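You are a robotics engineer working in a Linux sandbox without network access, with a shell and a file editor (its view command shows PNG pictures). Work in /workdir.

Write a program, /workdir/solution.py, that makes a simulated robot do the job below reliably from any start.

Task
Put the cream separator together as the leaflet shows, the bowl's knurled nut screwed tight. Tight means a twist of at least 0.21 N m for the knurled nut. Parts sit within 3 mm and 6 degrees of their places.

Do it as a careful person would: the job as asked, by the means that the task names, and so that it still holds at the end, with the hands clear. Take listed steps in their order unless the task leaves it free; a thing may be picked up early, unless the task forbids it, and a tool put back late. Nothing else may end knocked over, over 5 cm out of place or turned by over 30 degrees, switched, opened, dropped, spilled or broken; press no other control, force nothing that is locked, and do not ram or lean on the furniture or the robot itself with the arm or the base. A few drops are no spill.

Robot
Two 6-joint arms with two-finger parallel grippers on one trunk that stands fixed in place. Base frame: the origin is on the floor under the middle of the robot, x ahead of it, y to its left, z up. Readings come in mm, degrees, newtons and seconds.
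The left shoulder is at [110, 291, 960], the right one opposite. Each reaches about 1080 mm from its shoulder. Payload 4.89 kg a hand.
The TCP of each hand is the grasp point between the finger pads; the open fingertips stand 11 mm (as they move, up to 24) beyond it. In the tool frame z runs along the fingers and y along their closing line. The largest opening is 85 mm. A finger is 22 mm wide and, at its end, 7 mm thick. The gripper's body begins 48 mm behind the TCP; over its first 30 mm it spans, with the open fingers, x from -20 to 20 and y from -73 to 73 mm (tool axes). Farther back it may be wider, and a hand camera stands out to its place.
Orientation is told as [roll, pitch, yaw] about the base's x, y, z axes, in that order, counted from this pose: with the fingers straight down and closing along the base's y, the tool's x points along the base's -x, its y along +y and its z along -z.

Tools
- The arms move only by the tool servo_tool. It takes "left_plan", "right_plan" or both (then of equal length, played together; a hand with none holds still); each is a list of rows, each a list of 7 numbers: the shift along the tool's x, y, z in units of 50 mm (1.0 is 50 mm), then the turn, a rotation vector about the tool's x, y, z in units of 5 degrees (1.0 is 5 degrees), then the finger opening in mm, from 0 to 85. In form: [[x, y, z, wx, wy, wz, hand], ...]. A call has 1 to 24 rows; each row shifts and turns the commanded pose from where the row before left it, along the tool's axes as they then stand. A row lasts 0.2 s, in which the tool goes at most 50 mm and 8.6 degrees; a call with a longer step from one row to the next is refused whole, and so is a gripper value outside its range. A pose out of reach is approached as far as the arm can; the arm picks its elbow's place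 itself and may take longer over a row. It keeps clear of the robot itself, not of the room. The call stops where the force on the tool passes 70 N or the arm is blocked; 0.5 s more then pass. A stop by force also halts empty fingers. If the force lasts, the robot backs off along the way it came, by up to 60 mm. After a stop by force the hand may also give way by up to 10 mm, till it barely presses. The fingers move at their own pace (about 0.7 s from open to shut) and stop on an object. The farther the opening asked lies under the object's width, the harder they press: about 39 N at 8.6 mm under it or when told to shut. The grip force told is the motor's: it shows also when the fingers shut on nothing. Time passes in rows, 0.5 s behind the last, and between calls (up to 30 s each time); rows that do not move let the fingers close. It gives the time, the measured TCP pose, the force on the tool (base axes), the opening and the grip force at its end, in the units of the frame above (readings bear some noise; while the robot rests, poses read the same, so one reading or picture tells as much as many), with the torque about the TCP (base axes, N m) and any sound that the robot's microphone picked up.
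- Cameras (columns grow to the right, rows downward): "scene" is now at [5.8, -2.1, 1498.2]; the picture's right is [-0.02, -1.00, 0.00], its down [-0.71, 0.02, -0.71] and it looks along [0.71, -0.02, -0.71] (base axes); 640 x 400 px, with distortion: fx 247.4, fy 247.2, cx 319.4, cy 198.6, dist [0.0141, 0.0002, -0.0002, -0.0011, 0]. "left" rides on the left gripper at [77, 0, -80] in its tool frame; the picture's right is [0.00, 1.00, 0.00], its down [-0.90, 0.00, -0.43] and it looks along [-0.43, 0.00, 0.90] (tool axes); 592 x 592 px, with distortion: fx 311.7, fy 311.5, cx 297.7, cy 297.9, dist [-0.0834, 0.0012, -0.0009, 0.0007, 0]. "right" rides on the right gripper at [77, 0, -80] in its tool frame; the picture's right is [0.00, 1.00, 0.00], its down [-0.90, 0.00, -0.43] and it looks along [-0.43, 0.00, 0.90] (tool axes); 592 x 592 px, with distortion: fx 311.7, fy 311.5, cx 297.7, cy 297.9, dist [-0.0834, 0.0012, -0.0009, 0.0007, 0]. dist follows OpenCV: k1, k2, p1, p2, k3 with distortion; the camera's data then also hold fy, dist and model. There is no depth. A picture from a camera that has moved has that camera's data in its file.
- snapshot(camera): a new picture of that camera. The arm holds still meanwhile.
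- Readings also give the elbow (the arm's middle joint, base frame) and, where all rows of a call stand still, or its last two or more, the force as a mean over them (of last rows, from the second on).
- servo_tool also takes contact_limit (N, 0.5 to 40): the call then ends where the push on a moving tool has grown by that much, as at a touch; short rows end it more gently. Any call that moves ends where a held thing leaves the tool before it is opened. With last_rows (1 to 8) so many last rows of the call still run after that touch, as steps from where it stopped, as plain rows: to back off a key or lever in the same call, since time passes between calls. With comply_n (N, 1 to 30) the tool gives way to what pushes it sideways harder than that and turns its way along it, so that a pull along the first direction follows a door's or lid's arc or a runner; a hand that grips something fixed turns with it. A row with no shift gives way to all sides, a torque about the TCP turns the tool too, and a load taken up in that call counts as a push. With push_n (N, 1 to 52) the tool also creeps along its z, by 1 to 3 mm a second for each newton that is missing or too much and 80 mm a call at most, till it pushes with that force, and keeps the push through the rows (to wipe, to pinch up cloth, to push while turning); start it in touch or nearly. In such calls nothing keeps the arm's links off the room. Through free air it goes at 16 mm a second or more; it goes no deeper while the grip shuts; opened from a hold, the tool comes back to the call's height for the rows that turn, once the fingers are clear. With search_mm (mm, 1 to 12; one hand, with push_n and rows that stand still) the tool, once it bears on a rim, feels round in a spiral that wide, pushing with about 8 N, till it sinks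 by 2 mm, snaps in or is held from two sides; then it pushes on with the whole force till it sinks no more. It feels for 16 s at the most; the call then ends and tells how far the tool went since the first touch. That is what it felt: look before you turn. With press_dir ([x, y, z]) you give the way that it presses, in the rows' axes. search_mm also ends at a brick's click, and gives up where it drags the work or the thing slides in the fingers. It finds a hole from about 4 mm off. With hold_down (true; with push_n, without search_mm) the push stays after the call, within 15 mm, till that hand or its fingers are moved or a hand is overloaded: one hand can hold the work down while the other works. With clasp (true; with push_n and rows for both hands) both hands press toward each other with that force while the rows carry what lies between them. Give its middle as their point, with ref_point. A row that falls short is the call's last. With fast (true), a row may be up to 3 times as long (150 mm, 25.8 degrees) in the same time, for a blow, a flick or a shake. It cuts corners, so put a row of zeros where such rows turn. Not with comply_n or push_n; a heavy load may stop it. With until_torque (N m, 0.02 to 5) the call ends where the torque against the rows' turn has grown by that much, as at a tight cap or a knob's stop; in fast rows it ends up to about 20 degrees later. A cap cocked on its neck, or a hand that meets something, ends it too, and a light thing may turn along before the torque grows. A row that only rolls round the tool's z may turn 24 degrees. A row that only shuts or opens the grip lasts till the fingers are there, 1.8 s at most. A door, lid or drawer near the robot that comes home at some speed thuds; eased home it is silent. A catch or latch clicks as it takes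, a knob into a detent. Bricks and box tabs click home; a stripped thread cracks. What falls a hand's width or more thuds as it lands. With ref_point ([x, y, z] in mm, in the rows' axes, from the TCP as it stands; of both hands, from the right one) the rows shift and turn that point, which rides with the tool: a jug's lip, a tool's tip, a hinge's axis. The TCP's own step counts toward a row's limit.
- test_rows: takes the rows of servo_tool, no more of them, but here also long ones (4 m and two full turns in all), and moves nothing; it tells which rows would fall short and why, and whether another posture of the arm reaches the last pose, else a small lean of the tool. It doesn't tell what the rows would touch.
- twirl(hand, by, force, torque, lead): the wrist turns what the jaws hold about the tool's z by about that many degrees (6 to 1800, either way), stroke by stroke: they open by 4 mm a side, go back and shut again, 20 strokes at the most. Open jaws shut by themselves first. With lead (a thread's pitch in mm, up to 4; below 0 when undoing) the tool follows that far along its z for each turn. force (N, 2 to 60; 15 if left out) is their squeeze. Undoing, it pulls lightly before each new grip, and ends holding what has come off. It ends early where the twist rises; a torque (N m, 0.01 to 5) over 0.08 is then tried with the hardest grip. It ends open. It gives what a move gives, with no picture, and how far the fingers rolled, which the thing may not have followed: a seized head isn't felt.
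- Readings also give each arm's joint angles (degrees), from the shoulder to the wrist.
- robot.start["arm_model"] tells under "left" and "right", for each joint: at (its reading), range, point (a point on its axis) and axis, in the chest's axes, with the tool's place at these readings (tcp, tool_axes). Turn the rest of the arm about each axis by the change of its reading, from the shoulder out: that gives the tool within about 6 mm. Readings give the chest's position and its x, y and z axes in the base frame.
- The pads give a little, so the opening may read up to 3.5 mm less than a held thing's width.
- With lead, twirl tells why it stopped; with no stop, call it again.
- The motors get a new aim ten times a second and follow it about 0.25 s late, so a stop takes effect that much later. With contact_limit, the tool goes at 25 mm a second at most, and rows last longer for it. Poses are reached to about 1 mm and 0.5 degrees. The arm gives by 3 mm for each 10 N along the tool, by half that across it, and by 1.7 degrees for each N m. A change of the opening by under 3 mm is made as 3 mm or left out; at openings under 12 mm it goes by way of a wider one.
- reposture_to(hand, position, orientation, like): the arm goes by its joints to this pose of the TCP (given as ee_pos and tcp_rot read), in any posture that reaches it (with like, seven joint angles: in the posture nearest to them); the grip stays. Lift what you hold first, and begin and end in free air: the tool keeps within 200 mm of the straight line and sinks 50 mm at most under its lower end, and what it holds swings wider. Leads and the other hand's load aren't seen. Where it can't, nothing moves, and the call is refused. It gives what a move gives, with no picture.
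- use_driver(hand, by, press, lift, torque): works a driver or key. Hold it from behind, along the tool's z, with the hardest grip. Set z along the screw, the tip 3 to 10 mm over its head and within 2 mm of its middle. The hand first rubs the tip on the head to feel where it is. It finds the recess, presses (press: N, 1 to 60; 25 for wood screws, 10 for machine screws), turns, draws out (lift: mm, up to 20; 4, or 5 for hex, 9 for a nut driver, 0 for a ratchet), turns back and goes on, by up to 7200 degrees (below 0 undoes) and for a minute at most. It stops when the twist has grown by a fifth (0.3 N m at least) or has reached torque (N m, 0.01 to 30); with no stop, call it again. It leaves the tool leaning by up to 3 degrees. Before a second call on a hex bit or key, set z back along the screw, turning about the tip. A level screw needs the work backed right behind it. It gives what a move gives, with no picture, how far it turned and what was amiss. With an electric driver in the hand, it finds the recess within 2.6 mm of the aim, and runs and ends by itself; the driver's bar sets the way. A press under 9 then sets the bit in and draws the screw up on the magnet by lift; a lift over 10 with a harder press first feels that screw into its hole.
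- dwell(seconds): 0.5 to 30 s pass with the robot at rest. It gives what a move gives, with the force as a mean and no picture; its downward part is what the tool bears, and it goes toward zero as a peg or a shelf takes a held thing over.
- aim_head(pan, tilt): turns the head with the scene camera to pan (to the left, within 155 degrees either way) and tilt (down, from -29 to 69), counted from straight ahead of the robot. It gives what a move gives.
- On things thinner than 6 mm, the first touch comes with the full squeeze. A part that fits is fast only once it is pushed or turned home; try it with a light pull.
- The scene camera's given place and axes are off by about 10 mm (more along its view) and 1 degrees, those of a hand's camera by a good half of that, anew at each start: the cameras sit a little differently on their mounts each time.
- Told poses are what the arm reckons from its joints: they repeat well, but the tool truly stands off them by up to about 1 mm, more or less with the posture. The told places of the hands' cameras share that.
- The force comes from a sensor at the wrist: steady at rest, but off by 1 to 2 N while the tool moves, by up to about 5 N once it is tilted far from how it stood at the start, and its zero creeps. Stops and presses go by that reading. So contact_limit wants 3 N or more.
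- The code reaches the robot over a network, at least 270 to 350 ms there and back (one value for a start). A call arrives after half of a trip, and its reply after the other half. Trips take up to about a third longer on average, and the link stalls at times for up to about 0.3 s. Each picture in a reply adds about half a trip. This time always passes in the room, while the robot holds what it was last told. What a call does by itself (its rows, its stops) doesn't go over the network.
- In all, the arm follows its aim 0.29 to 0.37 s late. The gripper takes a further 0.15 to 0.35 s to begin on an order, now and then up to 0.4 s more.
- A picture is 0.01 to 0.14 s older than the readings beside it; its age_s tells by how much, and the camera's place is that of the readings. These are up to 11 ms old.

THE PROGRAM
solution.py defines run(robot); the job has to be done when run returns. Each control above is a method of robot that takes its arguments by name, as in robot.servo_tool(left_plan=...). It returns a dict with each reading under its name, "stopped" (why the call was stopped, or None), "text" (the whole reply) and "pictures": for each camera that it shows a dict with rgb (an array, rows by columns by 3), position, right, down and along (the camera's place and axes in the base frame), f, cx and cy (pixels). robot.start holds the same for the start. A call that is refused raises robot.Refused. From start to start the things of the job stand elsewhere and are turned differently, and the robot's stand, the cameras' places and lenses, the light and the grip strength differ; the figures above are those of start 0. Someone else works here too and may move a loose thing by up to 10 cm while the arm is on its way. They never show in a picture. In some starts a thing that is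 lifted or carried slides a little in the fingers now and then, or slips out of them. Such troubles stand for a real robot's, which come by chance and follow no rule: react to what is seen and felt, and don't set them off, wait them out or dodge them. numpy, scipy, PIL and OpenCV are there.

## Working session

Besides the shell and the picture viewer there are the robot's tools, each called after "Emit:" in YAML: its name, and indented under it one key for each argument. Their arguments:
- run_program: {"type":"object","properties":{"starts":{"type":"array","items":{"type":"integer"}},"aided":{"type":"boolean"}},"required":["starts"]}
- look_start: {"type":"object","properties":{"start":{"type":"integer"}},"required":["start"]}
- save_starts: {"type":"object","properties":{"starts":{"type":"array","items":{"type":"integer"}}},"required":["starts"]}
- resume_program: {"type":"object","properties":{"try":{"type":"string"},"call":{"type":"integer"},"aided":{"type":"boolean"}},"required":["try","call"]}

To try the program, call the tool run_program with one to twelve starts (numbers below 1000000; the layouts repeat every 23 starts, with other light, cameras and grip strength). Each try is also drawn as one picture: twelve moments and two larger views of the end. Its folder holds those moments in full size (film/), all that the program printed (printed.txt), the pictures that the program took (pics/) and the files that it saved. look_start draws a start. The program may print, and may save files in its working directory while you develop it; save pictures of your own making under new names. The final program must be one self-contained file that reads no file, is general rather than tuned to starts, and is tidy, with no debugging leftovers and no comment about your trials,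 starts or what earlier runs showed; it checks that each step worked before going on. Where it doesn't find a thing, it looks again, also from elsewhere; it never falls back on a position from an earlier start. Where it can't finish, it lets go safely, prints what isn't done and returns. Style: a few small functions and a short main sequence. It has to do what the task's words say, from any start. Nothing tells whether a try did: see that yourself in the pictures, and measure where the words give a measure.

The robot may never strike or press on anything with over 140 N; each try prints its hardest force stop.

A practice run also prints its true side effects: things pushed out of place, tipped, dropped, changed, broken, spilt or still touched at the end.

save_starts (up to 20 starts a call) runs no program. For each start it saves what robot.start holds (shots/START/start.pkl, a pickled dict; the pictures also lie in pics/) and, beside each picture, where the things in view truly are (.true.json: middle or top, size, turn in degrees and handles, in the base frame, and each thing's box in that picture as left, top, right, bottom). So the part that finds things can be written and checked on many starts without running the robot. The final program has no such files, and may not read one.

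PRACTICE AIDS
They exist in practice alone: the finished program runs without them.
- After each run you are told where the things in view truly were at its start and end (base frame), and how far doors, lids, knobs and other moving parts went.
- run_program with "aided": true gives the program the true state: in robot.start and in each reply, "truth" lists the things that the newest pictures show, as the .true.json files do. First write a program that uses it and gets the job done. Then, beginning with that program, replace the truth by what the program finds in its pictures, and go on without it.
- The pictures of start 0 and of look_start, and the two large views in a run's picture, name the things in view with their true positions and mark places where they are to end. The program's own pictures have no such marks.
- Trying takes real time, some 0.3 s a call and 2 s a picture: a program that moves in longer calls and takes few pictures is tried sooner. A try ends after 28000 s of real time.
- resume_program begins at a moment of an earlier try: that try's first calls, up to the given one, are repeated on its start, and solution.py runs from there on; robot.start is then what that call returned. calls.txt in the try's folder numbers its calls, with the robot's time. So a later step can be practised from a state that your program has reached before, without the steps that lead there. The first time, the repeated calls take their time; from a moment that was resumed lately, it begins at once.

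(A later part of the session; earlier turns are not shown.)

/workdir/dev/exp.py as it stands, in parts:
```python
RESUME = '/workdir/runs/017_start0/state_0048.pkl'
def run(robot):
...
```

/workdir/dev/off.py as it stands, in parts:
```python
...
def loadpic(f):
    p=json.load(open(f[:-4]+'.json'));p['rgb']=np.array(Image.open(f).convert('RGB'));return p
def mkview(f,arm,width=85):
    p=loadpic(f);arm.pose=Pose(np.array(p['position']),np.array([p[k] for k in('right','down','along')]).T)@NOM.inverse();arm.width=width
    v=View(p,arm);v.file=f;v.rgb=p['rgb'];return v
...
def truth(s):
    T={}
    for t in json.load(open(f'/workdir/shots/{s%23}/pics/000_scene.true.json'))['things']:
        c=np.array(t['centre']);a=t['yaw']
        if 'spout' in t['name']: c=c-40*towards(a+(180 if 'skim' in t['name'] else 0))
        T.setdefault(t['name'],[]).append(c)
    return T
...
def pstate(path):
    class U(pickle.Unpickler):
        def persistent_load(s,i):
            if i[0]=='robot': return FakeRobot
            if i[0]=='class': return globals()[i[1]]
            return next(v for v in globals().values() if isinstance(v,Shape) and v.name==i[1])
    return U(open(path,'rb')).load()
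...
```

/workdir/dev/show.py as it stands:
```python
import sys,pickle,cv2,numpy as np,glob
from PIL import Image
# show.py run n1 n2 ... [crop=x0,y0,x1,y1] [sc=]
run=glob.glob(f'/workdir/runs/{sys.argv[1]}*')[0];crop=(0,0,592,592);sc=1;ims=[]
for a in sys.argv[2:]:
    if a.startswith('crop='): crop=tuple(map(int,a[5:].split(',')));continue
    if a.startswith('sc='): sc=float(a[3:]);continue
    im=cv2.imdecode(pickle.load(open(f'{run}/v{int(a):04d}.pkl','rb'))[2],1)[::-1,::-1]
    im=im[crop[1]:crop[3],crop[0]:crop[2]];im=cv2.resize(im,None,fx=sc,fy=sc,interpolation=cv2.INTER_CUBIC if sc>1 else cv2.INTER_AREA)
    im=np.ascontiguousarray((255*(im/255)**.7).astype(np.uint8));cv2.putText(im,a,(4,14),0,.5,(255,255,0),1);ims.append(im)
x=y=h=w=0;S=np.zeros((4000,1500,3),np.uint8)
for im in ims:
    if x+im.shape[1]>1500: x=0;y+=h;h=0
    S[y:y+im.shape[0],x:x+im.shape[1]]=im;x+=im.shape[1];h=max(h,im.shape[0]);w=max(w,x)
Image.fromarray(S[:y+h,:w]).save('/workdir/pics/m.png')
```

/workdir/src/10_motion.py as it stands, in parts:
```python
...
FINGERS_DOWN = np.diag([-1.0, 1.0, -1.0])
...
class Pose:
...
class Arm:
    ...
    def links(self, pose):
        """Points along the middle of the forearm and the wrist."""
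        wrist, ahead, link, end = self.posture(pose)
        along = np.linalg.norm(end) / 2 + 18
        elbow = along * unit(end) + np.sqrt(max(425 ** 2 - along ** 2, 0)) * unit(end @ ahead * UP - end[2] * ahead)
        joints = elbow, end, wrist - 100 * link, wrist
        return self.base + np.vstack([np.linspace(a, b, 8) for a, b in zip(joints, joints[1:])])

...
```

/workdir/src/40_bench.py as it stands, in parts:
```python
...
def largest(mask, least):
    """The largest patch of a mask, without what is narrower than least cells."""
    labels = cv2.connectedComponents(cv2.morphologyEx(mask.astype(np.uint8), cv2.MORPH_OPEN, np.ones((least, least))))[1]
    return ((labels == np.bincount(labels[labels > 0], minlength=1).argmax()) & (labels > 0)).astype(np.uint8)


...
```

Emit:
resume_program:
  try: "017_start0"
  call: 48

```text
start 0: the program ran to its end; ended at 1160 s after 381 calls; force stops 0; side effects: none; picture: runs/018_start0/film.png
truly, at the start (base frame, mm): bowl base middle [655.0, 524.0, 781.0], turned -161.0 degrees; rubber seal middle [825.0, 268.0, 766.0], turned -90.0 degrees; cone disc middle [655.0, 183.0, 771.0], turned -90.0 degrees; cone disc middle [655.0, 268.0, 771.0], turned -90.0 degrees; cone disc middle [654.0, 353.0, 771.0], turned -90.0 degrees; cone disc middle [740.0, 183.0, 771.0], turned -90.0 degrees; cone disc middle [740.0, 268.0, 771.0], turned -90.0 degrees; cone disc middle [739.0, 353.0, 771.0], turned -90.0 degrees; necked top disc middle [825.0, 183.0, 778.0], turned -90.0 degrees; bowl hood middle [871.0, 494.0, 768.0], turned 143.0 degrees; skim milk spout middle [686.0, -232.0, 777.0], turned 88.0 degrees; cream spout middle [975.0, -172.0, 765.0], turned 180.0 degrees; float chamber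 middle [668.0, -433.0, 763.0], turned 13.0 degrees; float middle [630.0, 70.0, 756.0], turned -32.0 degrees; milk tank middle [882.0, -469.0, 791.0], turned 6.0 degrees; tap peg middle [748.0, 112.0, 747.0], turned -92.0 degrees
truly, at the end (base frame, mm): skim milk spout middle [790.0, -1.0, 854.0], turned -180.0 degrees; cream spout middle [751.0, -40.0, 898.0], turned -91.0 degrees; float chamber middle [753.0, 0.0, 939.0], turned 43.0 degrees; float middle [753.0, 0.0, 943.0], turned -33.0 degrees; milk tank middle [753.0, 1.0, 1002.0], turned 49.0 degrees; tap peg middle [905.0, 437.0, 747.0], turned -150.0 degrees
Trying again: the skim milk spout does not sit right
Trying again: the hand did not get through
Trying again: the hand did not get through
Trying again: the hand did not get through
Trying again: the hand did not get through
Trying again: the hand did not get through
Trying again: the hand did not get through
Trying again: the hand did not get through
Trying again: the hand did not get through
FAILED Trouble('the tap peg is not in its place')
```

```bash
cd /workdir && grep -E '^(plan|spot|hold|put|sits|nut|tighten|===|  pipe|  guide)' runs/018_start0/log.txt | cut -c1-170
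```

```text
plan rubber seal left -9.99999999999999 [-15.   0.  -0.] -> -30.222832741757998 [-15.   0.  -0.] [750.18  -0.34 843.  ] 0
spot rubber seal [824.65 268.85 764.  ] [-0.24  0.94  0.  ] 0.71 1.0 1.0
hold rubber seal [0.49 0.84 5.07] [-13.74   2.56  -0.19] 0.64 1.0 0.8
hold rubber seal [0.24 1.39 2.23] [-8.83  7.17 -0.4 ] 0.75 0.89 0.8
  guide housing [-0.06  0.25  0.  ] 0.81 0.76
put rubber seal [750.59  -0.16 863.01] over seat 20.0 short 19.5 [ 0.2 -0.1 -1.7]
sits rubber seal [ 0.45 -0.5   0.87] [2.21 0.1  0.  ] 0 0.7 1.0 0.88
=== rubber seal state at call 65
plan cone disc left -19.99999999999999 [ 0.  0. -0.] -> -30.22283274175802 [0. 0. 0.] [750.18  -0.34 847.7 ] 0
spot cone disc [740.04 182.94 762.  ] [-0.31  0.25  0.  ] 0.95 0.83 1.0
hold cone disc [0.04 0.09 0.38] [ 0.12 -0.2  -0.  ] 0.74 1.0 0.72
hold cone disc [-0.06 -0.04  0.33] [ 0.03 -0.09  0.  ] 0.62 1.0 0.71
  guide housing [-0.24 -0.15  0.  ] 0.84 0.72
put cone disc [749.66  -0.56 854.41] over seat 6.7 short 6.2 [ 0.5  0.5 -0.1]
sits cone disc [-0.22  0.83  1.44] [-0.08 -0.02 -0.  ] 0 0.89 1.0 0.76
=== cone disc state at call 82
plan cone disc left -19.999999999999986 [ 0.  0. -0.] -> -30.22283274175802 [0. 0. 0.] [750.18  -0.34 850.6 ] 0
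spot cone disc [655.5  182.65 762.  ] [0.14 0.72 0.  ] 0.95 0.75 1.0
hold cone disc [-0.08  0.2   0.48] [ 0.02 -0.34  0.  ] 0.7 1.0 0.69
hold cone disc [-0.17  0.06  0.09] [ 0.21  0.12 -0.  ] 0.67 1.0 0.69
  guide housing [-0.13  0.17  0.  ] 0.84 0.73
put cone disc [750.47   0.35 855.27] over seat 4.7 short 4.1 [-0.2  0.7 -0.1]
sits cone disc [-0.88 -0.06  1.49] [-0.23 -0.14 -0.  ] 0 0.86 0.9 0.76
=== cone disc state at call 100
plan cone disc left -10.000000000000002 [0. 0. 0.] -> -30.22283274175799 [ 0.  0. -0.] [750.18  -0.34 853.5 ] 0
spot cone disc [739.94 268.06 762.  ] [0.   0.51 0.  ] 0.96 0.67 1.0
hold cone disc [0.28 0.12 0.31] [-0.5 -0.1  0. ] 0.87 0.89 0.68
hold cone disc [-0.18  0.08  0.34] [-0.04  0.26  0.  ] 0.62 1.0 0.67
  guide housing [-0.13 -0.23  0.  ] 0.85 0.72
put cone disc [750.59  -0.34 855.96] over seat 2.5 short 0.4 [-0.8  1.5  3.9]
hold cone disc [-0.05  0.06  0.16] [-0.18 -0.14  0.  ] 0.62 0.89 0.67
  guide housing [-0.05  0.14  0.  ] 0.86 0.72
put cone disc [749.36  -1.2  856.11] over seat 2.6 short 0.6 [-0.1  1.2  3.5]
sits cone disc [-0.55  0.58  1.56] [ 0.56  0.22 -0.01] 0 0.92 1.0 0.76
=== cone disc state at call 125
plan cone disc left -10.000000000000009 [0. 0. 0.] -> -30.22283274175799 [ 0.  0. -0.] [750.18  -0.34 856.4 ] 0
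spot cone disc [654.82 267.64 762.  ] [-0.17  0.4   0.  ] 0.92 0.67 1.0
hold cone disc [0.02 0.14 0.37] [0.12 0.26 0.  ] 0.7 1.0 0.67
hold cone disc [-0.24  0.03  0.3 ] [-0.01 -0.37  0.  ] 0.78 0.89 0.68
  guide housing [-0.16 -0.19 -0.  ] 0.85 0.73
put cone disc [749.95  -0.72 858.27] over seat 1.9 short -2.3 [-1.2  0.8  0.5]
sits cone disc [-0.96 -0.01  1.56] [ 0.39  0.37 -0.  ] 0 0.86 1.0 0.75
=== cone disc state at call 143
plan cone disc left -9.999999999999996 [ 0.  0. -0.] -> -30.22283274175799 [ 0.  0. -0.] [750.18  -0.34 859.3 ] 0
spot cone disc [739.2  353.18 762.  ] [-0.43  0.49  0.  ] 0.96 0.83 1.0
hold cone disc [ 0.18 -0.01  0.41] [ 0.33 -0.    0.  ] 0.85 1.0 0.67
hold cone disc [-0.02 -0.01 -2.39] [ 2.2   3.7  -0.02] 0.7 1.0 0.7
  guide housing [-0.23  0.13  0.  ] 0.85 0.73
put cone disc [749.97   0.14 859.59] over seat 0.3 short -4 [ 0.6 -0.3  1.5]
sits cone disc [-0.23 -0.56  1.12] [0.61 0.26 0.  ] 0 0.73 1.0 0.77
=== cone disc state at call 160
plan cone disc left -10.000000000000004 [0. 0. 0.] -> -30.22283274175799 [ 0.  0. -0.] [750.18  -0.34 862.2 ] 0
spot cone disc [654.06 352.46 762.  ] [-0.5  0.2  0. ] 0.94 0.67 1.0
hold cone disc [0.3  0.12 0.4 ] [-0.3   0.28  0.  ] 0.78 0.89 0.67
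hold cone disc [-0.03 -0.03  0.19] [-0.19 -0.29 -0.  ] 0.68 1.0 0.67
  guide housing [-0.15  0.04  0.  ] 0.85 0.72
put cone disc [750.67  -0.33 863.69] over seat 1.5 short -4 [-0.4  0.4  1. ]
sits cone disc [-0.77  0.04  1.13] [-0.1   0.32 -0.  ] 0 0.78 1.0 0.76
=== cone disc state at call 178
plan necked top disc left -19.999999999999986 [ 0.  0. -0.] -> -30.22283274175802 [0. 0. 0.] [750.18  -0.34 865.  ] 0
spot necked top disc [825.18 183.45 762.  ] [-0.2  -0.25  0.  ] 0.81 0.89 1.0
hold necked top disc [0.18 0.06 0.17] [-0.02 -0.26 -0.  ] 0.69 0.8 0.73
hold necked top disc [ 0.04 -0.08 -0.09] [-0.1  -0.02 -0.  ] 0.72 0.8 0.73
  guide housing [-0.2  -0.14  0.  ] 0.89 0.69
put necked top disc [750.1   -0.53 864.88] over seat -0.1 short -4 [-0.9  0.7  1. ]
sits necked top disc [-0.04 -0.3   0.23] [ 0.04 -0.19 -0.01] 0 0.74 0.78 0.83
=== necked top disc state at call 195
plan bowl hood left 9.999999999999991 [0. 0. 0.] -> -30.22283274175802 [ 0.  0. -0.] [750.18  -0.34 847.3 ] 0
spot bowl hood [871.04 494.32 740.  ] [-0.17  0.66  0.  ] 0.94 1.0 1.0
hold bowl hood [ 0.27 -0.02  0.57] [-0.03 -0.52 -0.  ] 0.89 1.0 0.72
hold bowl hood [-0.01 -0.06 -0.01] [-0.12 -0.17 -0.  ] 0.89 1.0 0.72
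  guide housing [-0.17 -0.21  0.  ] 0.91 0.61
put bowl hood [750.77  -0.83 847.66] over seat 0.4 short -4 [-0.6  0.6  1.7]
sits bowl hood [-0.11  0.24  0.19] [-0.01 -0.12 -0.  ] 0 0.79 1.0 0.89
=== bowl hood state at call 213
plan knurled nut left -10.000000000000012 [0. 0. 0.] -> -30.22283274175799 [ 0.  0. -0.] [750.18  -0.34 912.8 ] 0
spot knurled nut [911.19 215.83 740.  ] [0.09 0.79 0.  ] 0.93 1.0 1.0
hold knurled nut [ 0.5   0.13 -0.06] [-0.12 -1.   -0.  ] 0.57 1.0 0.93
hold knurled nut [-0.16 -0.    0.09] [0.23 0.48 0.  ] 0.53 1.0 0.91
  guide housing [-0.16 -0.19  0.  ] 0.87 0.69
put knurled nut [749.92  -0.23 912.93] over seat 0.1 short -4 [-0.5  0.6  1.1]
sits knurled nut [ 0.34 -0.3  -0.21] [-0.36 -0.51  0.  ] 0 0.75 1.0 1.0
=== knurled nut state at call 230
tighten right -31.37577224698678 [  0. -58.  -0.]
nut [749.99  -0.48 913.76] [ 0.17 -0.67 -0.  ] 0.81 False
nut [749.79  -0.78 910.5 ] [-0.27  0.17  0.  ] 0.72 False
nut [749.61  -0.58 907.2 ] [-0.12  0.24 -0.  ] 0.68 False
nut [749.81  -1.03 903.97] [-0.54 -0.08  0.  ] 0.62 True
=== tight state at call 257
plan tap peg left -0.6442501228559223 [-12.06  -9.85  -0.  ] -> -58.94630652855648 [-12.06  -9.85   0.  ] [935.   384.74 746.06] 25
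spot tap peg [807.54 110.14 746.06] [-0.63  0.19 -0.  ] 0.61 0.78 1.0
hold tap peg [ 0.23 -0.62  0.04] [-0.05  0.39 -0.17] 0.72 0.73 0.85
hold tap peg [-0.46 -0.03 -0.01] [ 0.18  0.15 -0.37] 0.82 0.74 0.85
spot tap peg [934.83 384.93 746.06] [-0.16  0.19 -0.  ] 0.62 0.88 1.0
=== way state at call 272
plan skim milk spout left -52.55658953722335 [0. 0. 0.] -> 129.77716725824203 [ 0.  0. -0.] [750.18  -0.34 817.2 ] 11
spot skim milk spout [ 687.33 -192.67  740.  ] [-0.36 -0.21  0.  ] 0.93 1.0 0.91
  pipe skim milk spout -92.6 -> -91.8 1.0
hold skim milk spout [-1.13  0.17  0.64] [ 0.05 -0.05  0.41] 0.76 1.0 0.53
hold skim milk spout [ 0.18  0.06 -0.12] [-0.02 -0.1  -0.  ] 0.78 1.0 0.52
  guide housing [-0.16 -0.08  0.  ] 0.87 0.35
put skim milk spout [749.91  -0.92 817.83] over seat 0.4 short -4 [-0.4  1.2  0.8]
  pipe skim milk spout 89.8 -> 179.9 1.0
sits skim milk spout [ 0.19 -0.04  0.34] [-0.07 -0.01  0.  ] 90.1 0.95 0.91 0.95
plan skim milk spout right 59.859374999999986 [ 0.  0. -0.] -> -30.222832741758012 [0. 0. 0.] [750.18  -0.34 817.2 ] 7
spot skim milk spout [749.89  -0.68 817.54] [-0.21  0.28  0.  ] 0.96 1.0 0.83
  pipe skim milk spout 179.9 -> -165.2 0.5
hold skim milk spout [ 0.23 -1.35 -0.62] [-0.06 -0.1   0.54] 0.84 1.0 0.45
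hold skim milk spout [ 0.07  0.41 -0.71] [ 0.11  0.1  -0.01] 0.84 1.0 0.45
  guide housing [ 0.07 -0.05  0.  ] 0.91 0.28
put skim milk spout [750.92  -0.27 816.51] over seat -0.8 short -4 [ 0.4 -0.5  1. ]
  pipe skim milk spout 89.8 -> -173.0 0.22
sits skim milk spout [-0.09 -0.41  0.7 ] [ 0.13 -0.08 -0.  ] -0.0 0.92 0.91 0.93
=== skim milk spout state at call 316
plan cream spout right -0.4843749999999982 [ -0. -18.  -0.] -> 89.77716725824202 [ -0. -18.  -0.] [750.83  -0.68 873.1 ] 23
spot cream spout [1014.49 -172.16  740.  ] [-0.7   0.04  0.  ] 0.81 0.72 0.93
  pipe cream spout 179.5 -> 179.4 0.79
hold cream spout [ 0.32 -0.06  1.28] [ 0.86 -0.34  0.04] 0.57 0.82 0.44
hold cream spout [ 0.51 -0.46  0.81] [-0.27 -0.03  0.14] 0.69 0.82 0.43
  guide skim milk spout [-0.18 -0.1   0.  ] 0.84 0.37
put cream spout [750.82  -0.45 874.41] over seat 1.1 short -4 [-0.4 -0.3  1.6]
  pipe cream spout -90.2 -> -89.0 0.79
sits cream spout [-0.04  0.09  0.58] [-0.05 -0.08  0.  ] 1.2 0.81 0.89 0.93
=== cream spout state at call 333
plan float chamber right -6.439293542825908e-15 [0. 0. 0.] -> 29.777167258242017 [0. 0. 0.] [750.78  -0.36 916.  ] 0
spot float chamber [ 668.41 -432.71  740.  ] [-0.37 -0.53  0.  ] 0.88 1.0 1.0
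hold float chamber [ 0.2  -0.15  0.35] [-0.01 -0.01  0.  ] 0.88 1.0 0.59
hold float chamber [-0.06 -0.14 -0.09] [-0.01  0.12  0.  ] 0.92 1.0 0.59
  guide cream spout [0. 0. 0.] 0 0
put float chamber [751.05  -0.19 916.06] over seat 0.1 short -4 [-0.4 -0.6  1. ]
sits float chamber [-0.47  0.03  0.16] [-0.01  0.01  0.  ] 0 0.91 1.0 1.0
=== float chamber state at call 350
plan float left -30.000000000000025 [ 0.  0. -0.] -> -30.222832741758015 [0. 0. 0.] [750.58  -0.17 927.  ] 0
spot float [629.88  69.92 740.  ] [-0.07 -0.31  0.  ] 0.81 1.0 1.0
hold float [-0.45  0.25 -0.63] [0.88 1.4  0.01] 0.75 0.75 0.59
hold float [-0.    0.13 -0.12] [-0.04 -0.04  0.  ] 0.68 0.75 0.59
  guide float chamber [ 0.37 -0.08  0.  ] 0.81 0.72
put float [751.23   0.04 926.77] over seat -0.2 short -4 [-0.6 -0.2  0.3]
sits float [ 0.2  -0.08 -0.76] [ 1.08 -0.28  0.  ] 0 0.64 1.0 0.75
=== float state at call 368
plan milk tank right 1.4210854715202004e-14 [-13.   0.  -0.] -> 39.777167258242024 [-13.   0.  -0.] [750.58  -0.17 951.  ] 0
spot milk tank [ 882.5  -468.68  740.  ] [-0.31 -0.16  0.  ] 0.97 1.0 0.85
hold milk tank [2.67 1.22 0.31] [ 0.37 -1.72  0.08] 0.46 0.91 0.47
hold milk tank [-0.14  0.33  0.4 ] [ 0.27  0.02 -0.06] 0.42 0.9 0.47
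  guide float chamber [ 0.1   0.12 -0.  ] 0.93 0.12
put milk tank [750.69  -0.55 952.43] over seat 1.3 short -4 [ 0.1 -0.7 -1.3]
sits milk tank [2.07 1.61 0.05] [-0.1  -0.01  0.47] 0 0.91 1.0 0.85
=== milk tank state at call 386
plan tap peg left 120.10456430781717 [ 0. 35. -0.] -> -0.2228239396958145 [  0.   -54.41  -0.  ] [752.77   1.06 965.  ] 21
plan tap peg left 120.10456430781717 [ 0. 35. -0.] -> -0.2228239396958145 [  0.   -54.41  -0.  ] [752.77   1.06 965.  ] 21
plan tap peg left 120.10456430781717 [ 0. 35. -0.] -> -0.2228239396958145 [  0.   -54.41  -0.  ] [752.77   1.06 965.  ] 21
plan tap peg left 120.10456430781717 [ 0. 35. -0.] -> -0.2228239396958145 [  0.   -54.41  -0.  ] [752.77   1.06 965.  ] 21
plan tap peg left 120.10456430781717 [ 0. 35. -0.] -> -0.2228239396958145 [  0.   -54.41  -0.  ] [752.77   1.06 965.  ] 21
plan tap peg left 120.10456430781717 [ 0. 35. -0.] -> -0.2228239396958145 [  0.   -54.41  -0.  ] [752.77   1.06 965.  ] 21
plan tap peg left 120.10456430781717 [ 0. 35. -0.] -> -0.2228239396958145 [  0.   -54.41  -0.  ] [752.77   1.06 965.  ] 21
plan tap peg left 120.10456430781717 [ 0. 35. -0.] -> -0.2228239396958145 [  0.   -54.41  -0.  ] [752.77   1.06 965.  ] 21
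```

View /workdir/runs/018_start0/film.png

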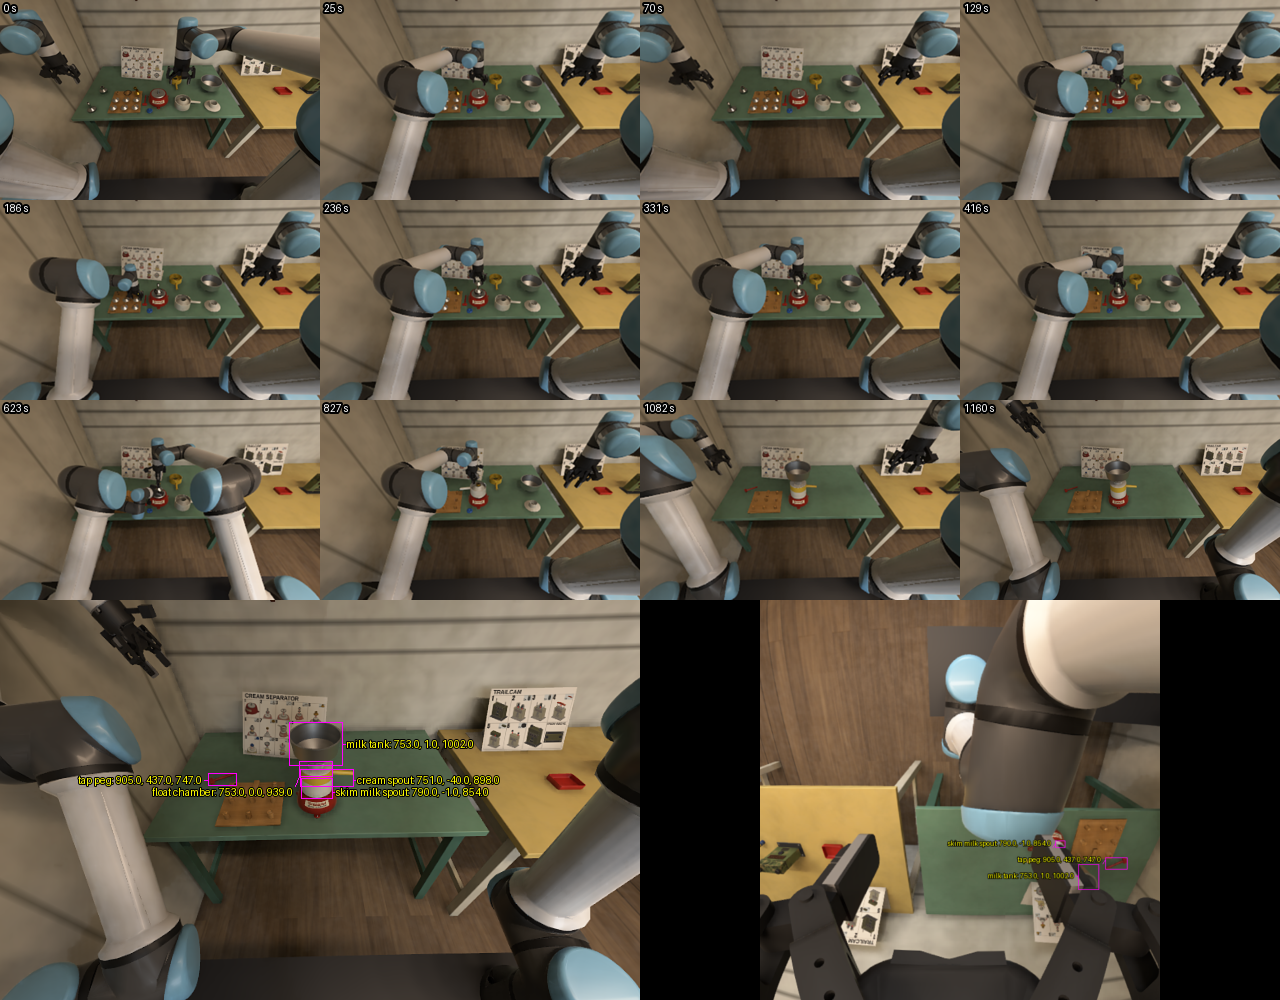

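```bash
cd /workdir && sed -n '/^plan milk tank/,$p' runs/018_start0/log.txt | cut -c1-330 | head -42; python3 dev/show.py 018 290 316 386 sc=0.8
```

```text
plan milk tank right 1.4210854715202004e-14 [-13.   0.  -0.] -> 39.777167258242024 [-13.   0.  -0.] [750.58  -0.17 951.  ] 0
  #369 servo l t1022.1 [498.1, 479.5, 1100.3] [0.0, 0.0, 0.0] F[-0.2, 1.0, 0.3] M[-0.12, -0.02, -0.02] w84.8 g0.0   
  #370 servo r t1026.1 [882.7, -381.0, 895.9] [-12.9, 0.1, 0.1] F[-0.3, -0.7, 0.4] M[0.08, -0.05, 0.0] w85.1 g0.1   
  #371 snap right
spot milk tank [ 882.5  -468.68  740.  ] [-0.31 -0.16  0.  ] 0.97 1.0 0.85
  #372 servo r t1029.2 [882.6, -381.1, 896.1] [-12.9, 0.1, 0.1] F[-0.3, -0.9, 0.5] M[0.12, -0.05, -0.01] w27.7 g0.1   
  #373 servo r t1033.2 [882.9, -382.2, 838.5] [-12.9, 0.1, 0.1] F[-0.2, -0.2, 0.7] M[0.03, -0.04, 0.01] w27.7 g0.0 {'contact_limit': 5}  
  #374 servo r t1034.7 [882.9, -382.1, 838.6] [-12.9, 0.1, 0.1] F[0.3, -0.6, 1.2] M[0.1, 0.04, -0.01] w27.7 g0.1 {'contact_limit': 8}  
  #375 servo r t1036.9 [882.7, -382.2, 838.5] [-13.2, -0.3, -0.4] F[-0.5, -0.6, 1.1] M[0.17, 0.03, -0.06] w6.3 g38.5   
  #376 servo r t1039.3 [882.4, -382.0, 868.0] [-13.0, -0.2, -0.3] F[-0.2, -0.6, -2.2] M[0.27, -0.02, -0.02] w6.3 g37.9   
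  #377 snap right
hold milk tank [2.67 1.22 0.31] [ 0.37 -1.72  0.08] 0.46 0.91 0.47
  #378 servo r t1045.3 [695.5, 67.9, 1069.8] [-13.7, 1.8, 39.3] F[-0.1, -0.4, -1.9] M[0.23, 0.14, 0.0] w6.3 g38.3   
  #379 snap right
hold milk tank [-0.14  0.33  0.4 ] [ 0.27  0.02 -0.06] 0.42 0.9 0.47
  guide float chamber [ 0.1   0.12 -0.  ] 0.93 0.12
  #380 servo r t1047.8 [695.6, 66.7, 1064.7] [-13.7, 1.5, 39.3] F[0.3, -0.3, -1.6] M[0.21, 0.19, -0.01] w6.3 g38.1 {'contact_limit': 8}  
  #381 servo r t1051.5 [695.5, 66.7, 1049.0] [-13.9, 1.5, 39.3] F[0.1, -0.7, -1.3] M[0.15, 0.07, -0.03] w6.3 g38.2 {'contact_limit': 4} stopped in row 14 (right hand): the force on the tool changed by as much as was asked; the commanded pose now  
put milk tank [750.69  -0.55 952.43] over seat 1.3 short -4 [ 0.1 -0.7 -1.3]
  #382 servo r t1053.7 [695.7, 67.5, 1049.1] [-14.0, 1.5, 39.2] F[0.6, -0.2, 0.3] M[0.03, 0.08, -0.02] w28.1 g0.1   
  #383 servo r t1056.0 [695.6, 66.6, 1084.8] [-14.0, 1.5, 39.2] F[-0.1, -0.4, -0.5] M[0.02, -0.02, -0.03] w28.1 g0.0   
  #384 servo r t1058.1 [695.4, 66.8, 1114.3] [-14.0, 1.3, 39.3] F[0.2, -0.5, -0.3] M[0.05, 0.02, -0.02] w85.1 g0.0   
  #385 servo r t1059.7 [695.4, 66.8, 1114.3] [-14.0, 1.3, 39.3] F[0.0, -0.6, -0.3] M[0.07, 0.0, -0.01] w85.1 g0.1   
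  #386 snap right
sits milk tank [2.07 1.61 0.05] [-0.1  -0.01  0.47] 0 0.91 1.0 0.85
=== milk tank state at call 386
plan tap peg left 120.10456430781717 [ 0. 35. -0.] -> -0.2228239396958145 [  0.   -54.41  -0.  ] [752.77   1.06 965.  ] 21
  #387 servo r t1064.7 [501.6, -480.5, 1114.7] [-0.2, 0.1, 0.4] F[0.2, 0.1, 0.3] M[-0.01, 0.05, -0.02] w85.1 g0.2   
  #388 servo l t1068.3 [712.7, 482.7, 947.2] [0.6, 19.7, 68.0] F[0.3, -0.6, -1.4] M[-0.01, 0.06, -0.01] w84.8 g0.1  stopped in row 14 (left hand): the arm was blocked; the commanded pose is now the measured one ['the left forearm leant on something, up to 28 N', 'stops so far: 1']
  #389 servo l t1071.0 [712.4, 482.6, 1007.4] [0.5, 19.7, 68.0] F[0.9, -0.9, -2.0] M[0.02, 0.15, -0.08] w84.8 g0.1   ['the left forearm leant on something, up to 7 N', 'stops so far: 1']
  #390 servo l t1072.6 [712.5, 482.6, 1007.2] [0.5, 19.7, 68.0] F[0.7, -0.8, -2.2] M[0.0, 0.13, -0.05] w84.8 g0.0   ['stops so far: 1']
  #391 servo r t1075.2 [502.0, -480.2, 1174.3] [-0.3, 0.1, 0.4] F[-0.1, -0.2, 0.0] M[0.03, -0.01, -0.02] w85.1 g0.1   ['stops so far: 1']
  #392 servo r t1076.8 [502.1, -480.2, 1174.3] [-0.3, 0.1, 0.4] F[0.2, -0.2, 0.2] M[0.03, 0.03, -0.03] w85.1 g0.1   ['the left forearm leant on something, up to 4 N', 'stops so far: 1']
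plan tap peg left 120.10456430781717 [ 0. 35. -0.] -> -0.2228239396958145 [  0.   -54.41  -0.  ] [752.77   1.06 965.  ] 21
  #393 servo l t1079.4 [720.5, 467.8, 1000.6] [0.2, 20.1, 70.1] F[0.1, -0.3, -1.4] M[-0.03, 0.06, -0.01] w84.8 g0.1  stopped in row 5 (left hand): the arm was blocked; the commanded pose is now the measured one ['the left forearm leant on something, up to 35 N', 'stops so far: 2']
  #394 servo l t1082.0 [720.5, 467.8, 1060.5] [0.1, 20.1, 70.1] F[0.3, 0.4, -1.9] M[-0.15, 0.08, -0.03] w84.8 g0.0   ['stops so far: 2']
  #395 servo l t1083.7 [720.5, 467.8, 1060.4] [0.1, 20.1, 70.1] F[0.4, 0.1, -1.8] M[-0.11, 0.08, -0.03] w84.8 g0.1   ['stops so far: 2']
  #396 servo r t1086.2 [501.7, -480.1, 1234.1] [-0.3, 0.1, 0.4] F[0.0, -0.1, -0.2] M[0.02, 0.0, -0.03] w85.1 g0.1   ['stops so far: 2']
  #397 servo r t1087.9 [501.7, -480.1, 1234.1] [-0.3, 0.1, 0.4] F[0.1, -0.1, -0.2] M[0.02, 0.02, -0.02] w85.1 g0.0   ['stops so far: 2']
plan tap peg left 120.10456430781717 [ 0. 35. -0.] -> -0.2228239396958145 [  0.   -54.41  -0.  ] [752.77   1.06 965.  ] 21
  #398 servo l t1089.8 [743.2, 467.6, 1028.2] [0.1, 22.0, 77.0] F[0.4, -0.3, -1.8] M[-0.07, 0.06, -0.02] w84.8 g0.1  stopped in row 6 (left hand): the arm was blocked (forearm on something outside); the commanded pose is now th ['the left forearm leant on something, up to 32 N', 'stops so far: 3']
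  #399 servo l t1092.4 [743.1, 468.0, 1089.6] [0.0, 22.0, 76.9] F[0.4, -0.7, -1.3] M[0.02, 0.08, -0.05] w84.8 g0.1   ['the left forearm leant on something, up to 31 N', 'stops so far: 3']Traceback (most recent call last):
  File "/workdir/dev/show.py", line 8, in <module>
    im=cv2.imdecode(pickle.load(open(f'{run}/v{int(a):04d}.pkl','rb'))[2],1)[::-1,::-1]
                                ~~~~^^^^^^^^^^^^^^^^^^^^^^^^^^^^^^^^^
FileNotFoundError: [Errno 2] No such file or directory: '/workdir/runs/018_start0/v0290.pkl'
```

```bash
cd /workdir && ls runs/018_start0/v*.pkl | sed 's/.*v0//;s/.pkl//' | tr '\n' ' '; sed -n '/^plan skim milk spout left/,/^plan skim milk spout right/p' runs/018_start0/log.txt | cut -c1-200 | tail -12
```

```text
050 055 057 065 067 072 074 082 084 089 091 100 102 108 110 115 125 127 132 134 143 145 150 152 160 162 168 170 178 180 185 187 195 197 202 204 213 215 220 222 230 239 242 246 252 259 264 266 272 275 280 283 292 299 305 307 316 318 323 325 333 335 341 343 350 353 358 360 368 371 377 379 386   #288 servo l t834.1 [795.8, 37.5, 891.4] [0.4, -0.1, 129.5] F[-0.5, 1.1, 0.0] M[-0.13, -0.05, 0.01] w14.9 g0.1   
  #289 servo l t836.7 [795.3, 37.4, 943.8] [0.4, -0.1, 129.5] F[-0.3, 0.4, -0.5] M[-0.06, -0.02, -0.01] w14.9 g0.1   
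  #290 servo l t838.8 [795.2, 37.5, 974.2] [0.3, 0.0, 129.5] F[0.4, 0.8, -0.2] M[-0.11, 0.09, -0.01] w85.1 g0.1   
  #291 servo l t840.4 [795.2, 37.5, 974.2] [0.3, 0.0, 129.5] F[0.2, 0.8, -0.2] M[-0.1, 0.04, -0.01] w85.1 g0.0   
  #292 snap left
  pipe skim milk spout 89.8 -> 179.9 1.0
sits skim milk spout [ 0.19 -0.04  0.34] [-0.07 -0.01  0.  ] 90.1 0.95 0.91 0.95
  #293 servo l t843.8 [795.2, 37.5, 1034.1] [0.3, 0.0, 129.5] F[-0.2, 0.4, -0.7] M[-0.05, -0.02, -0.01] w85.1 g0.1   
  #294 servo l t845.4 [795.2, 37.5, 1034.1] [0.3, 0.0, 129.5] F[-0.4, 0.3, -0.7] M[-0.03, -0.06, -0.02] w85.1 g0.1   
  #295 servo r t848.0 [498.5, -479.1, 1159.0] [-0.1, 0.1, -0.4] F[0.7, -0.3, 0.2] M[0.03, 0.1, -0.02] w48.5 g0.0   
  #296 servo r t850.3 [498.5, -479.1, 1159.0] [-0.1, 0.1, -0.4] F[0.8, -0.6, 0.2] M[0.08, 0.11, -0.01] w85.1 g0.0   
plan skim milk spout right 59.859374999999986 [ 0.  0. -0.] -> -30.222832741758012 [0. 0. 0.] [750.18  -0.34 817.2 ] 7
```

```bash
cd /workdir && cat > dev/t4.py <<'E'
from off import *
arm=Arm(FakeRobot,'left')
for p,r in (([712.7,482.7,947.2],[0.6,19.7,68]),([720.5,467.8,1000.6],[.2,20.1,70.1]),([743.2,467.6,1028.2],[.1,22,77]),([654.5, 523.1, 874.1],[0,0,10]),([500,480,1100],[0,0,0])):
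    pose=Pose(np.array(p),Rotation.from_euler('xyz',r,degrees=True).as_matrix()@FINGERS_DOWN)
    print(arm.links(pose)[[0,7,15,23]].round().tolist())
E
cd dev && python3 t4.py; cd ..; grep -c leant runs/*/log.txt; python3 - <<'E'
from PIL import Image
S=Image.new('RGB',(1600,1500))
for s in range(23):
    im=Image.open(f'/workdir/shots/{s}/pics/000_scene.png').convert('RGB').resize((400,250));S.paste(im,(s%4*400,s//4*250))
S.save('/workdir/pics/m.png')
E
```

```text
[[257.0, 501.0, 1328.0], [605.0, 644.0, 1200.0], [656.0, 521.0, 1200.0], [746.0, 557.0, 1175.0]]
[[249.0, 494.0, 1333.0], [610.0, 635.0, 1252.0], [659.0, 510.0, 1252.0], [750.0, 546.0, 1228.0]]
[[260.0, 500.0, 1326.0], [624.0, 644.0, 1275.0], [673.0, 520.0, 1275.0], [764.0, 556.0, 1253.0]]
[[210.0, 483.0, 1353.0], [511.0, 608.0, 1116.0], [562.0, 485.0, 1116.0], [654.0, 523.0, 1116.0]]
[[-11.0, 387.0, 1378.0], [352.0, 558.0, 1342.0], [410.0, 437.0, 1342.0], [500.0, 480.0, 1342.0]]
runs/008_start0/log.txt:0
runs/009_start0/log.txt:0
runs/010_start0/log.txt:0
runs/011_start0/log.txt:0
runs/012_start0/log.txt:0
runs/013_start0/log.txt:0
runs/014_start0/log.txt:0
runs/015_start0/log.txt:0
runs/016_start0/log.txt:0
runs/017_start0/log.txt:0
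runs/018_start0/log.txt:23
```

View /workdir/pics/m.png

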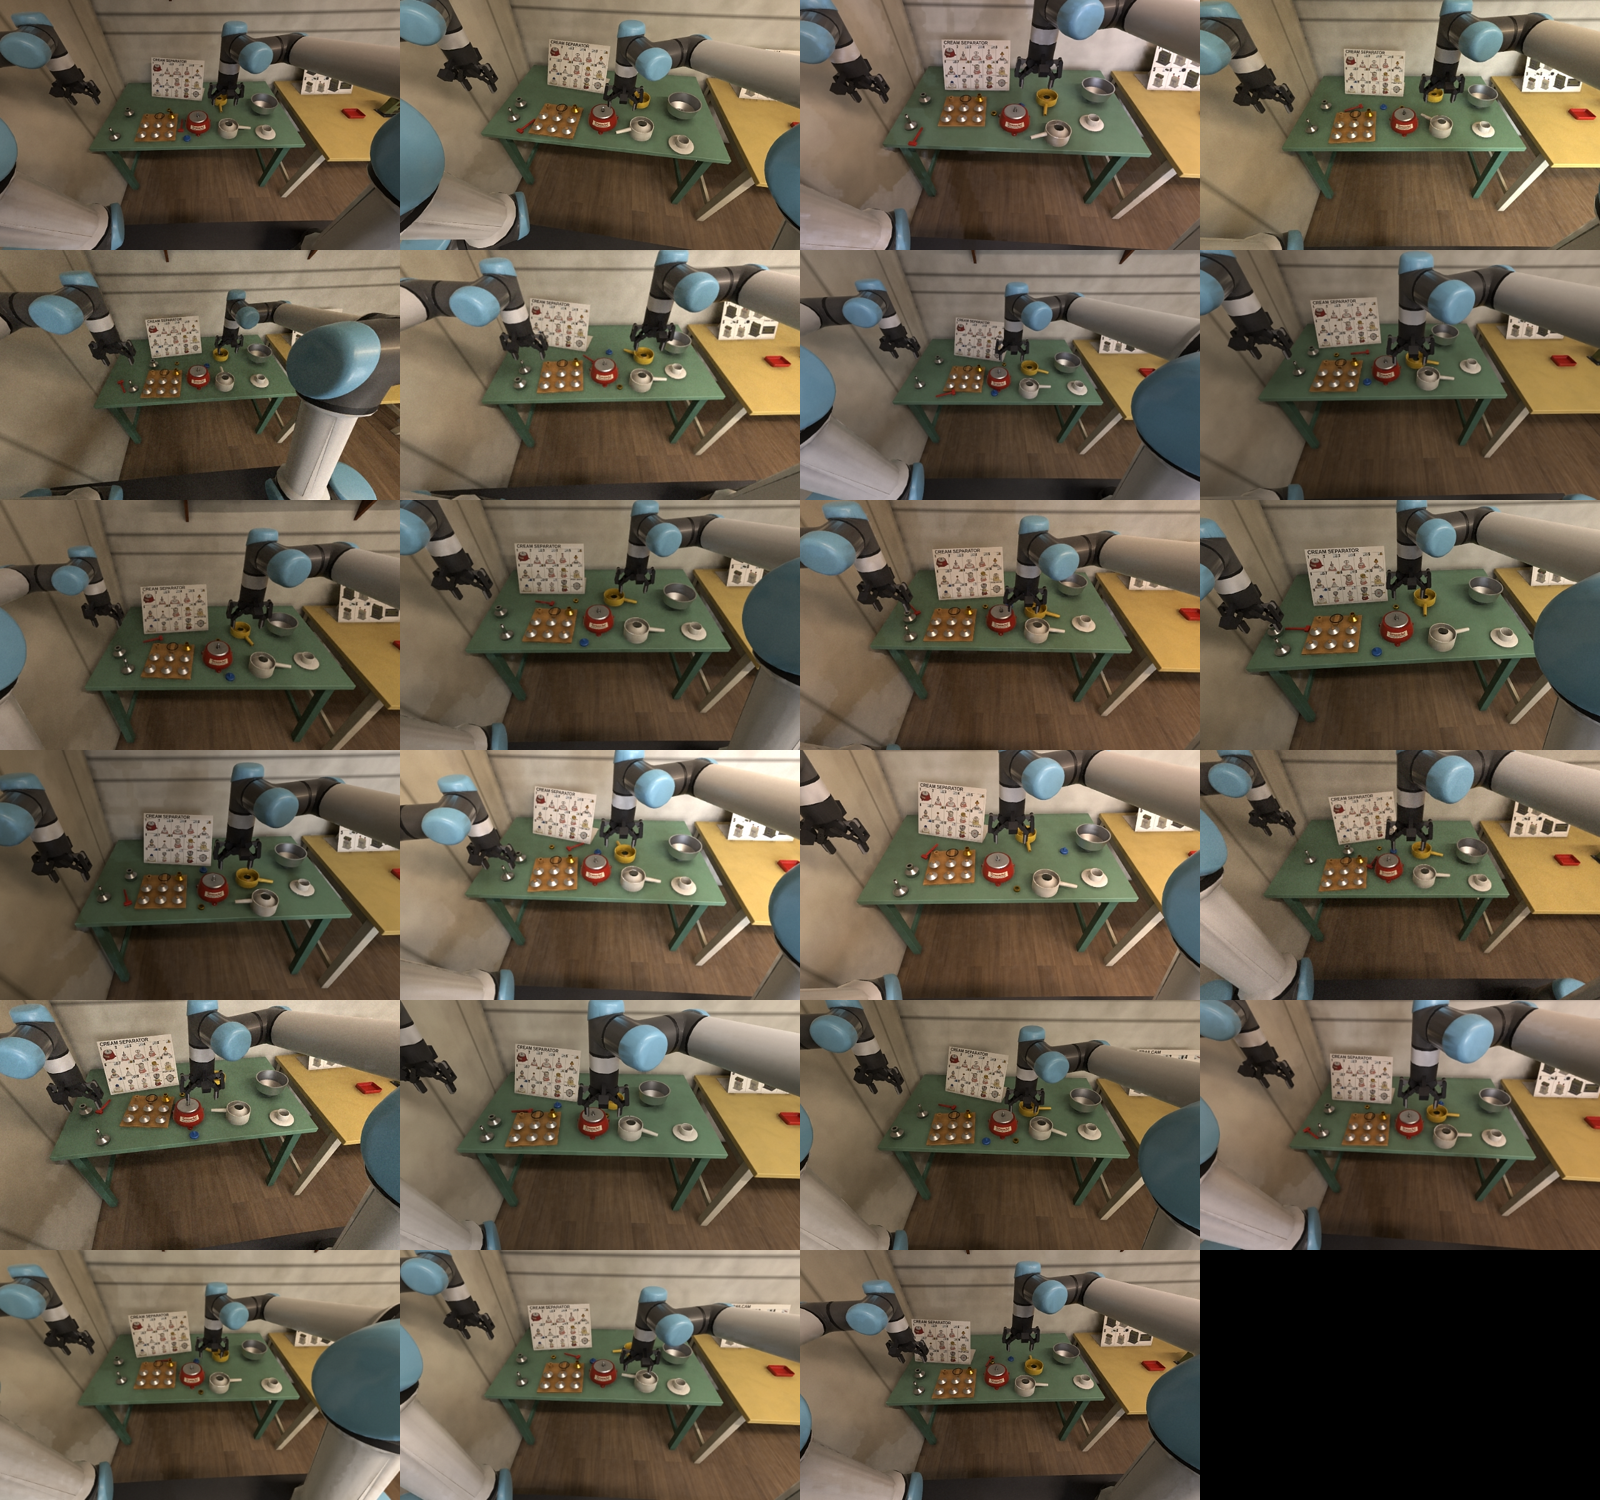

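```bash
cd /workdir && cat > dev/t5.py <<'E'
from off import *
arms,bench=pstate('/workdir/runs/017_start0/state_0048.pkl')
m=bench.inland>0
for x in (600,700,800,900,1000): 
    col=m[:,int((x-400)/5)];ys=bench.cells[col,0,1];print(x,ys.min() if len(ys) else None,ys.max() if len(ys) else None)
xs=bench.cells[m][:,0];print(xs.min(),xs.max())
for s in range(23):
    p=loadpic(f'/workdir/shots/{s}/pics/000_scene.png');rgb=cv2.GaussianBlur(p['rgb'].astype(np.float32),(0,0),1)
    R=np.array([p[k] for k in('right','down','along')]).T;K=np.array([[p['f'],0,p['cx']],[0,p['fy'],p['cy']],[0,0,1]])
    def proj(P): return cv2.projectPoints((P-p['position'])@R,np.zeros(3),np.zeros(3),K,np.array(p['dist']))[0][:,0].round().astype(int).clip(0,[639,399])
    uv=proj(bench.cells.reshape(-1,3));c=rgb[uv[:,1],uv[:,0]].reshape(*bench.cells.shape)
    g=largest((c[...,1]>c[...,0]*1.05)&(c[...,1]>c[...,2]*1.02),5)>0
    def ed(x): ys=bench.cells[g[:,int((x-400)/5)],0,1];return ys.max(),ys.min()
    T=truth(s)
    red=(c[...,0]>2*c[...,1]);
    print(s,[ed(x) for x in (680,900)],'front',bench.cells[g[180],:,0].min() if 0 else bench.cells[180,g[180],0].min(), 'base',T['bowl base'][0][:2],'hood',T['bowl hood'][0][:2],'peg',T['tap peg'][0][:2])
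E
cd dev; python3 t5.py | sed 's/np.float64//g'; cat ../shots/0/pics/000_scene.true.json | head -30
```

```text
600 -645.0 650.0
700 -645.0 650.0
800 -645.0 650.0
900 -650.0 650.0
1000 -650.0 650.0
570.0 1335.0
0 [((635.0), (-660.0)), ((630.0), (-655.0))] front 555.0 base [655. 524.] hood [871. 494.] peg [748. 112.]
1 [((740.0), (-540.0)), ((740.0), (-535.0))] front 540.0 base [702. 619.] hood [817. 624.] peg [655. 518.]
2 [((610.0), (-685.0)), ((605.0), (-685.0))] front 560.0 base [695. 500.] hood [902. 488.] peg [622. 442.]
3 [((605.0), (-685.0)), ((605.0), (-690.0))] front 615.0 base [754. 482.] hood [953. 454.] peg [946. 277.]
4 [((570.0), (-900.0)), ((570.0), (-895.0))] front 545.0 base [689. 388.] hood [918. 284.] peg [713. 466.]
5 [((600.0), (-695.0)), ((605.0), (-690.0))] front 565.0 base [792. 430.] hood [670. 422.] peg [888.  40.]
6 [((650.0), (-630.0)), ((645.0), (-630.0))] front 550.0 base [707. 531.] hood [956. 472.] peg [625. 336.]
7 [((715.0), (-595.0)), ((715.0), (-595.0))] front 610.0 base [807. 556.] hood [976. 524.] peg [985. 228.]
8 [((540.0), (-745.0)), ((540.0), (-740.0))] front 560.0 base [673. 370.] hood [783. 450.] peg [908. 289.]
9 [((650.0), (-655.0)), ((645.0), (-660.0))] front 565.0 base [659. 473.] hood [822. 557.] peg [924. 332.]
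10 [((675.0), (-655.0)), ((680.0), (-655.0))] front 615.0 base [679. 465.] hood [808. 512.] peg [898. 524.]
11 [((600.0), (-685.0)), ((560.0), (-685.0))] front 535.0 base [657. 472.] hood [771. 539.] peg [792. 445.]
12 [((530.0), (-270.0)), ((525.0), (-235.0))] front 595.0 base [776. 463.] hood [933. 358.] peg [776. 351.]
13 [((715.0), (-590.0)), ((500.0), (-590.0))] front 575.0 base [693. 525.] hood [831. 500.] peg [975. 190.]
14 [((640.0), (-650.0)), ((645.0), (-655.0))] front 575.0 base [623. 461.] hood [743. 440.] peg [906. 381.]
15 [((710.0), (-575.0)), ((710.0), (-420.0))] front 555.0 base [833. 539.] hood [911. 319.] peg [817. 149.]
16 [((580.0), (-710.0)), ((575.0), (-715.0))] front 595.0 base [688. 376.] hood [903. 504.] peg [943. 418.]
17 [((720.0), (-570.0)), ((725.0), (-565.0))] front 610.0 base [694. 582.] hood [798. 583.] peg [905. 469.]
18 [((645.0), (-635.0)), ((640.0), (-640.0))] front 610.0 base [882. 496.] hood [705. 573.] peg [968. 367.]
19 [((450.0), (-665.0)), ((625.0), (-665.0))] front 545.0 base [662. 490.] hood [855. 520.] peg [655. 554.]
20 [((670.0), (-625.0)), ((665.0), (-625.0))] front 550.0 base [732. 451.] hood [908. 521.] peg [930. 210.]
21 [((675.0), (-635.0)), ((675.0), (-630.0))] front 600.0 base [722. 474.] hood [913. 541.] peg [988. 221.]
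22 [((640.0), (-485.0)), ((645.0), (-615.0))] front 555.0 base [654. 483.] hood [787. 516.] peg [926.  53.]
{"time_s": 0.0, "things": [{"name": "bowl base", "centre": [655.0, 524.0, 781.0], "size": [68.0, 68.0, 83.0], "yaw": -161.0, "tilt": 0, "foot_top_z": [740.0, 823.0], "box": [174, 204, 193, 226]}, {"name": "rubber seal", "centre": [825.0, 268.0, 766.0], "size": [68.0, 68.0, 4.0], "yaw": -90.0, "tilt": 0, "foot_top_z": [764.0, 768.0], "box": [247, 180, 263, 191]}, {"name": "cone disc", "centre": [655.0, 183.0, 771.0], "size": [56.0, 56.0, 18.0], "yaw": -90.0, "tilt": 0, "foot_top_z": [762.0, 779.0], "box": [263, 209, 277, 220]}, {"name": "cone disc", "centre": [655.0, 268.0, 771.0], "size": [56.0, 56.0, 18.0], "yaw": -90.0, "tilt": 0, "foot_top_z": [762.0, 779.0], "box": [241, 209, 256, 220]}, {"name": "cone disc", "centre": [654.0, 353.0, 771.0], "size": [56.0, 56.0, 18.0], "yaw": -90.0, "tilt": 0, "foot_top_z": [762.0, 779.0], "box": [219, 210, 234, 221]}, {"name": "cone disc", "centre": [740.0, 183.0, 771.0], "size": [56.0, 56.0, 18.0], "yaw": -90.0, "tilt": 0, "foot_top_z": [762.0, 779.0], "box": [266, 194, 280, 204]}, {"name": "cone disc", "centre": [740.0, 268.0, 771.0], "size": [56.0, 56.0, 18.0], "yaw": -90.0, "tilt": 0, "foot_top_z": [762.0, 779.0], "box": [245, 195, 259, 204]}, {"name": "cone disc", "centre": [739.0, 353.0, 771.0], "size": [56.0, 56.0, 18.0], "yaw": -90.0, "tilt": 0, "foot_top_z": [762.0, 779.0], "box": [224, 195, 238, 205]}, {"name": "necked top disc", "centre": [825.0, 183.0, 778.0], "size": [56.0, 56.0, 33.0], "yaw": -90.0, "tilt": 0, "foot_top_z": [762.0, 795.0], "box": [268, 178, 281, 190]}, {"name": "bowl hood", "centre": [871.0, 494.0, 768.0], "size": [68.0, 68.0, 57.0], "yaw": 143.0, "tilt": 0, "foot_top_z": [740.0, 797.0], "box": [199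, 172, 216, 189]}, {"name": "skim milk spout", "centre": [686.0, -232.0, 777.0], "size": [204.0, 124.0, 74.0], "yaw": 88.0, "tilt": 0, "foot_top_z": [740.0, 814.0], "box": [349, 189, 401, 222]}, {"name": "cream spout", "centre": [975.0, -172.0, 765.0], "size": [204.0, 124.0, 50.0], "yaw": 180.0, "tilt": 0, "foot_top_z": [740.0, 790.0], "box": [338, 151, 363, 180]}, {"name": "float chamber", "centre": [668.0, -433.0, 763.0], "size": [124.0, 124.0, 47.0], "yaw": 13.0, "tilt": 0, "foot_top_z": [740.0, 787.0], "box": [408, 199, 441, 224]}, {"name": "float", "centre": [630.0, 70.0, 756.0], "size": [46.0, 46.0, 32.0], "yaw": -32.0, "tilt": 0, "foot_top_z": [740.0, 772.0], "box": [293, 216, 305, 227]}, {"name": "milk tank", "centre": [882.0, -469.0, 791.0], "size": [182.0, 182.0, 103.0], "yaw": 6.0, "tilt": 0, "foot_top_z": [740.0, 843.0], "box": [401, 149, 445, 184]}, {"name": "tap peg", "centre": [748.0, 112.0, 747.0], "size": [38.0, 14.0, 120.0], "yaw": -92.0, "tilt": 89, "foot_top_z": [739.0, 754.0], "box": [285, 190, 294, 212]}]}
```

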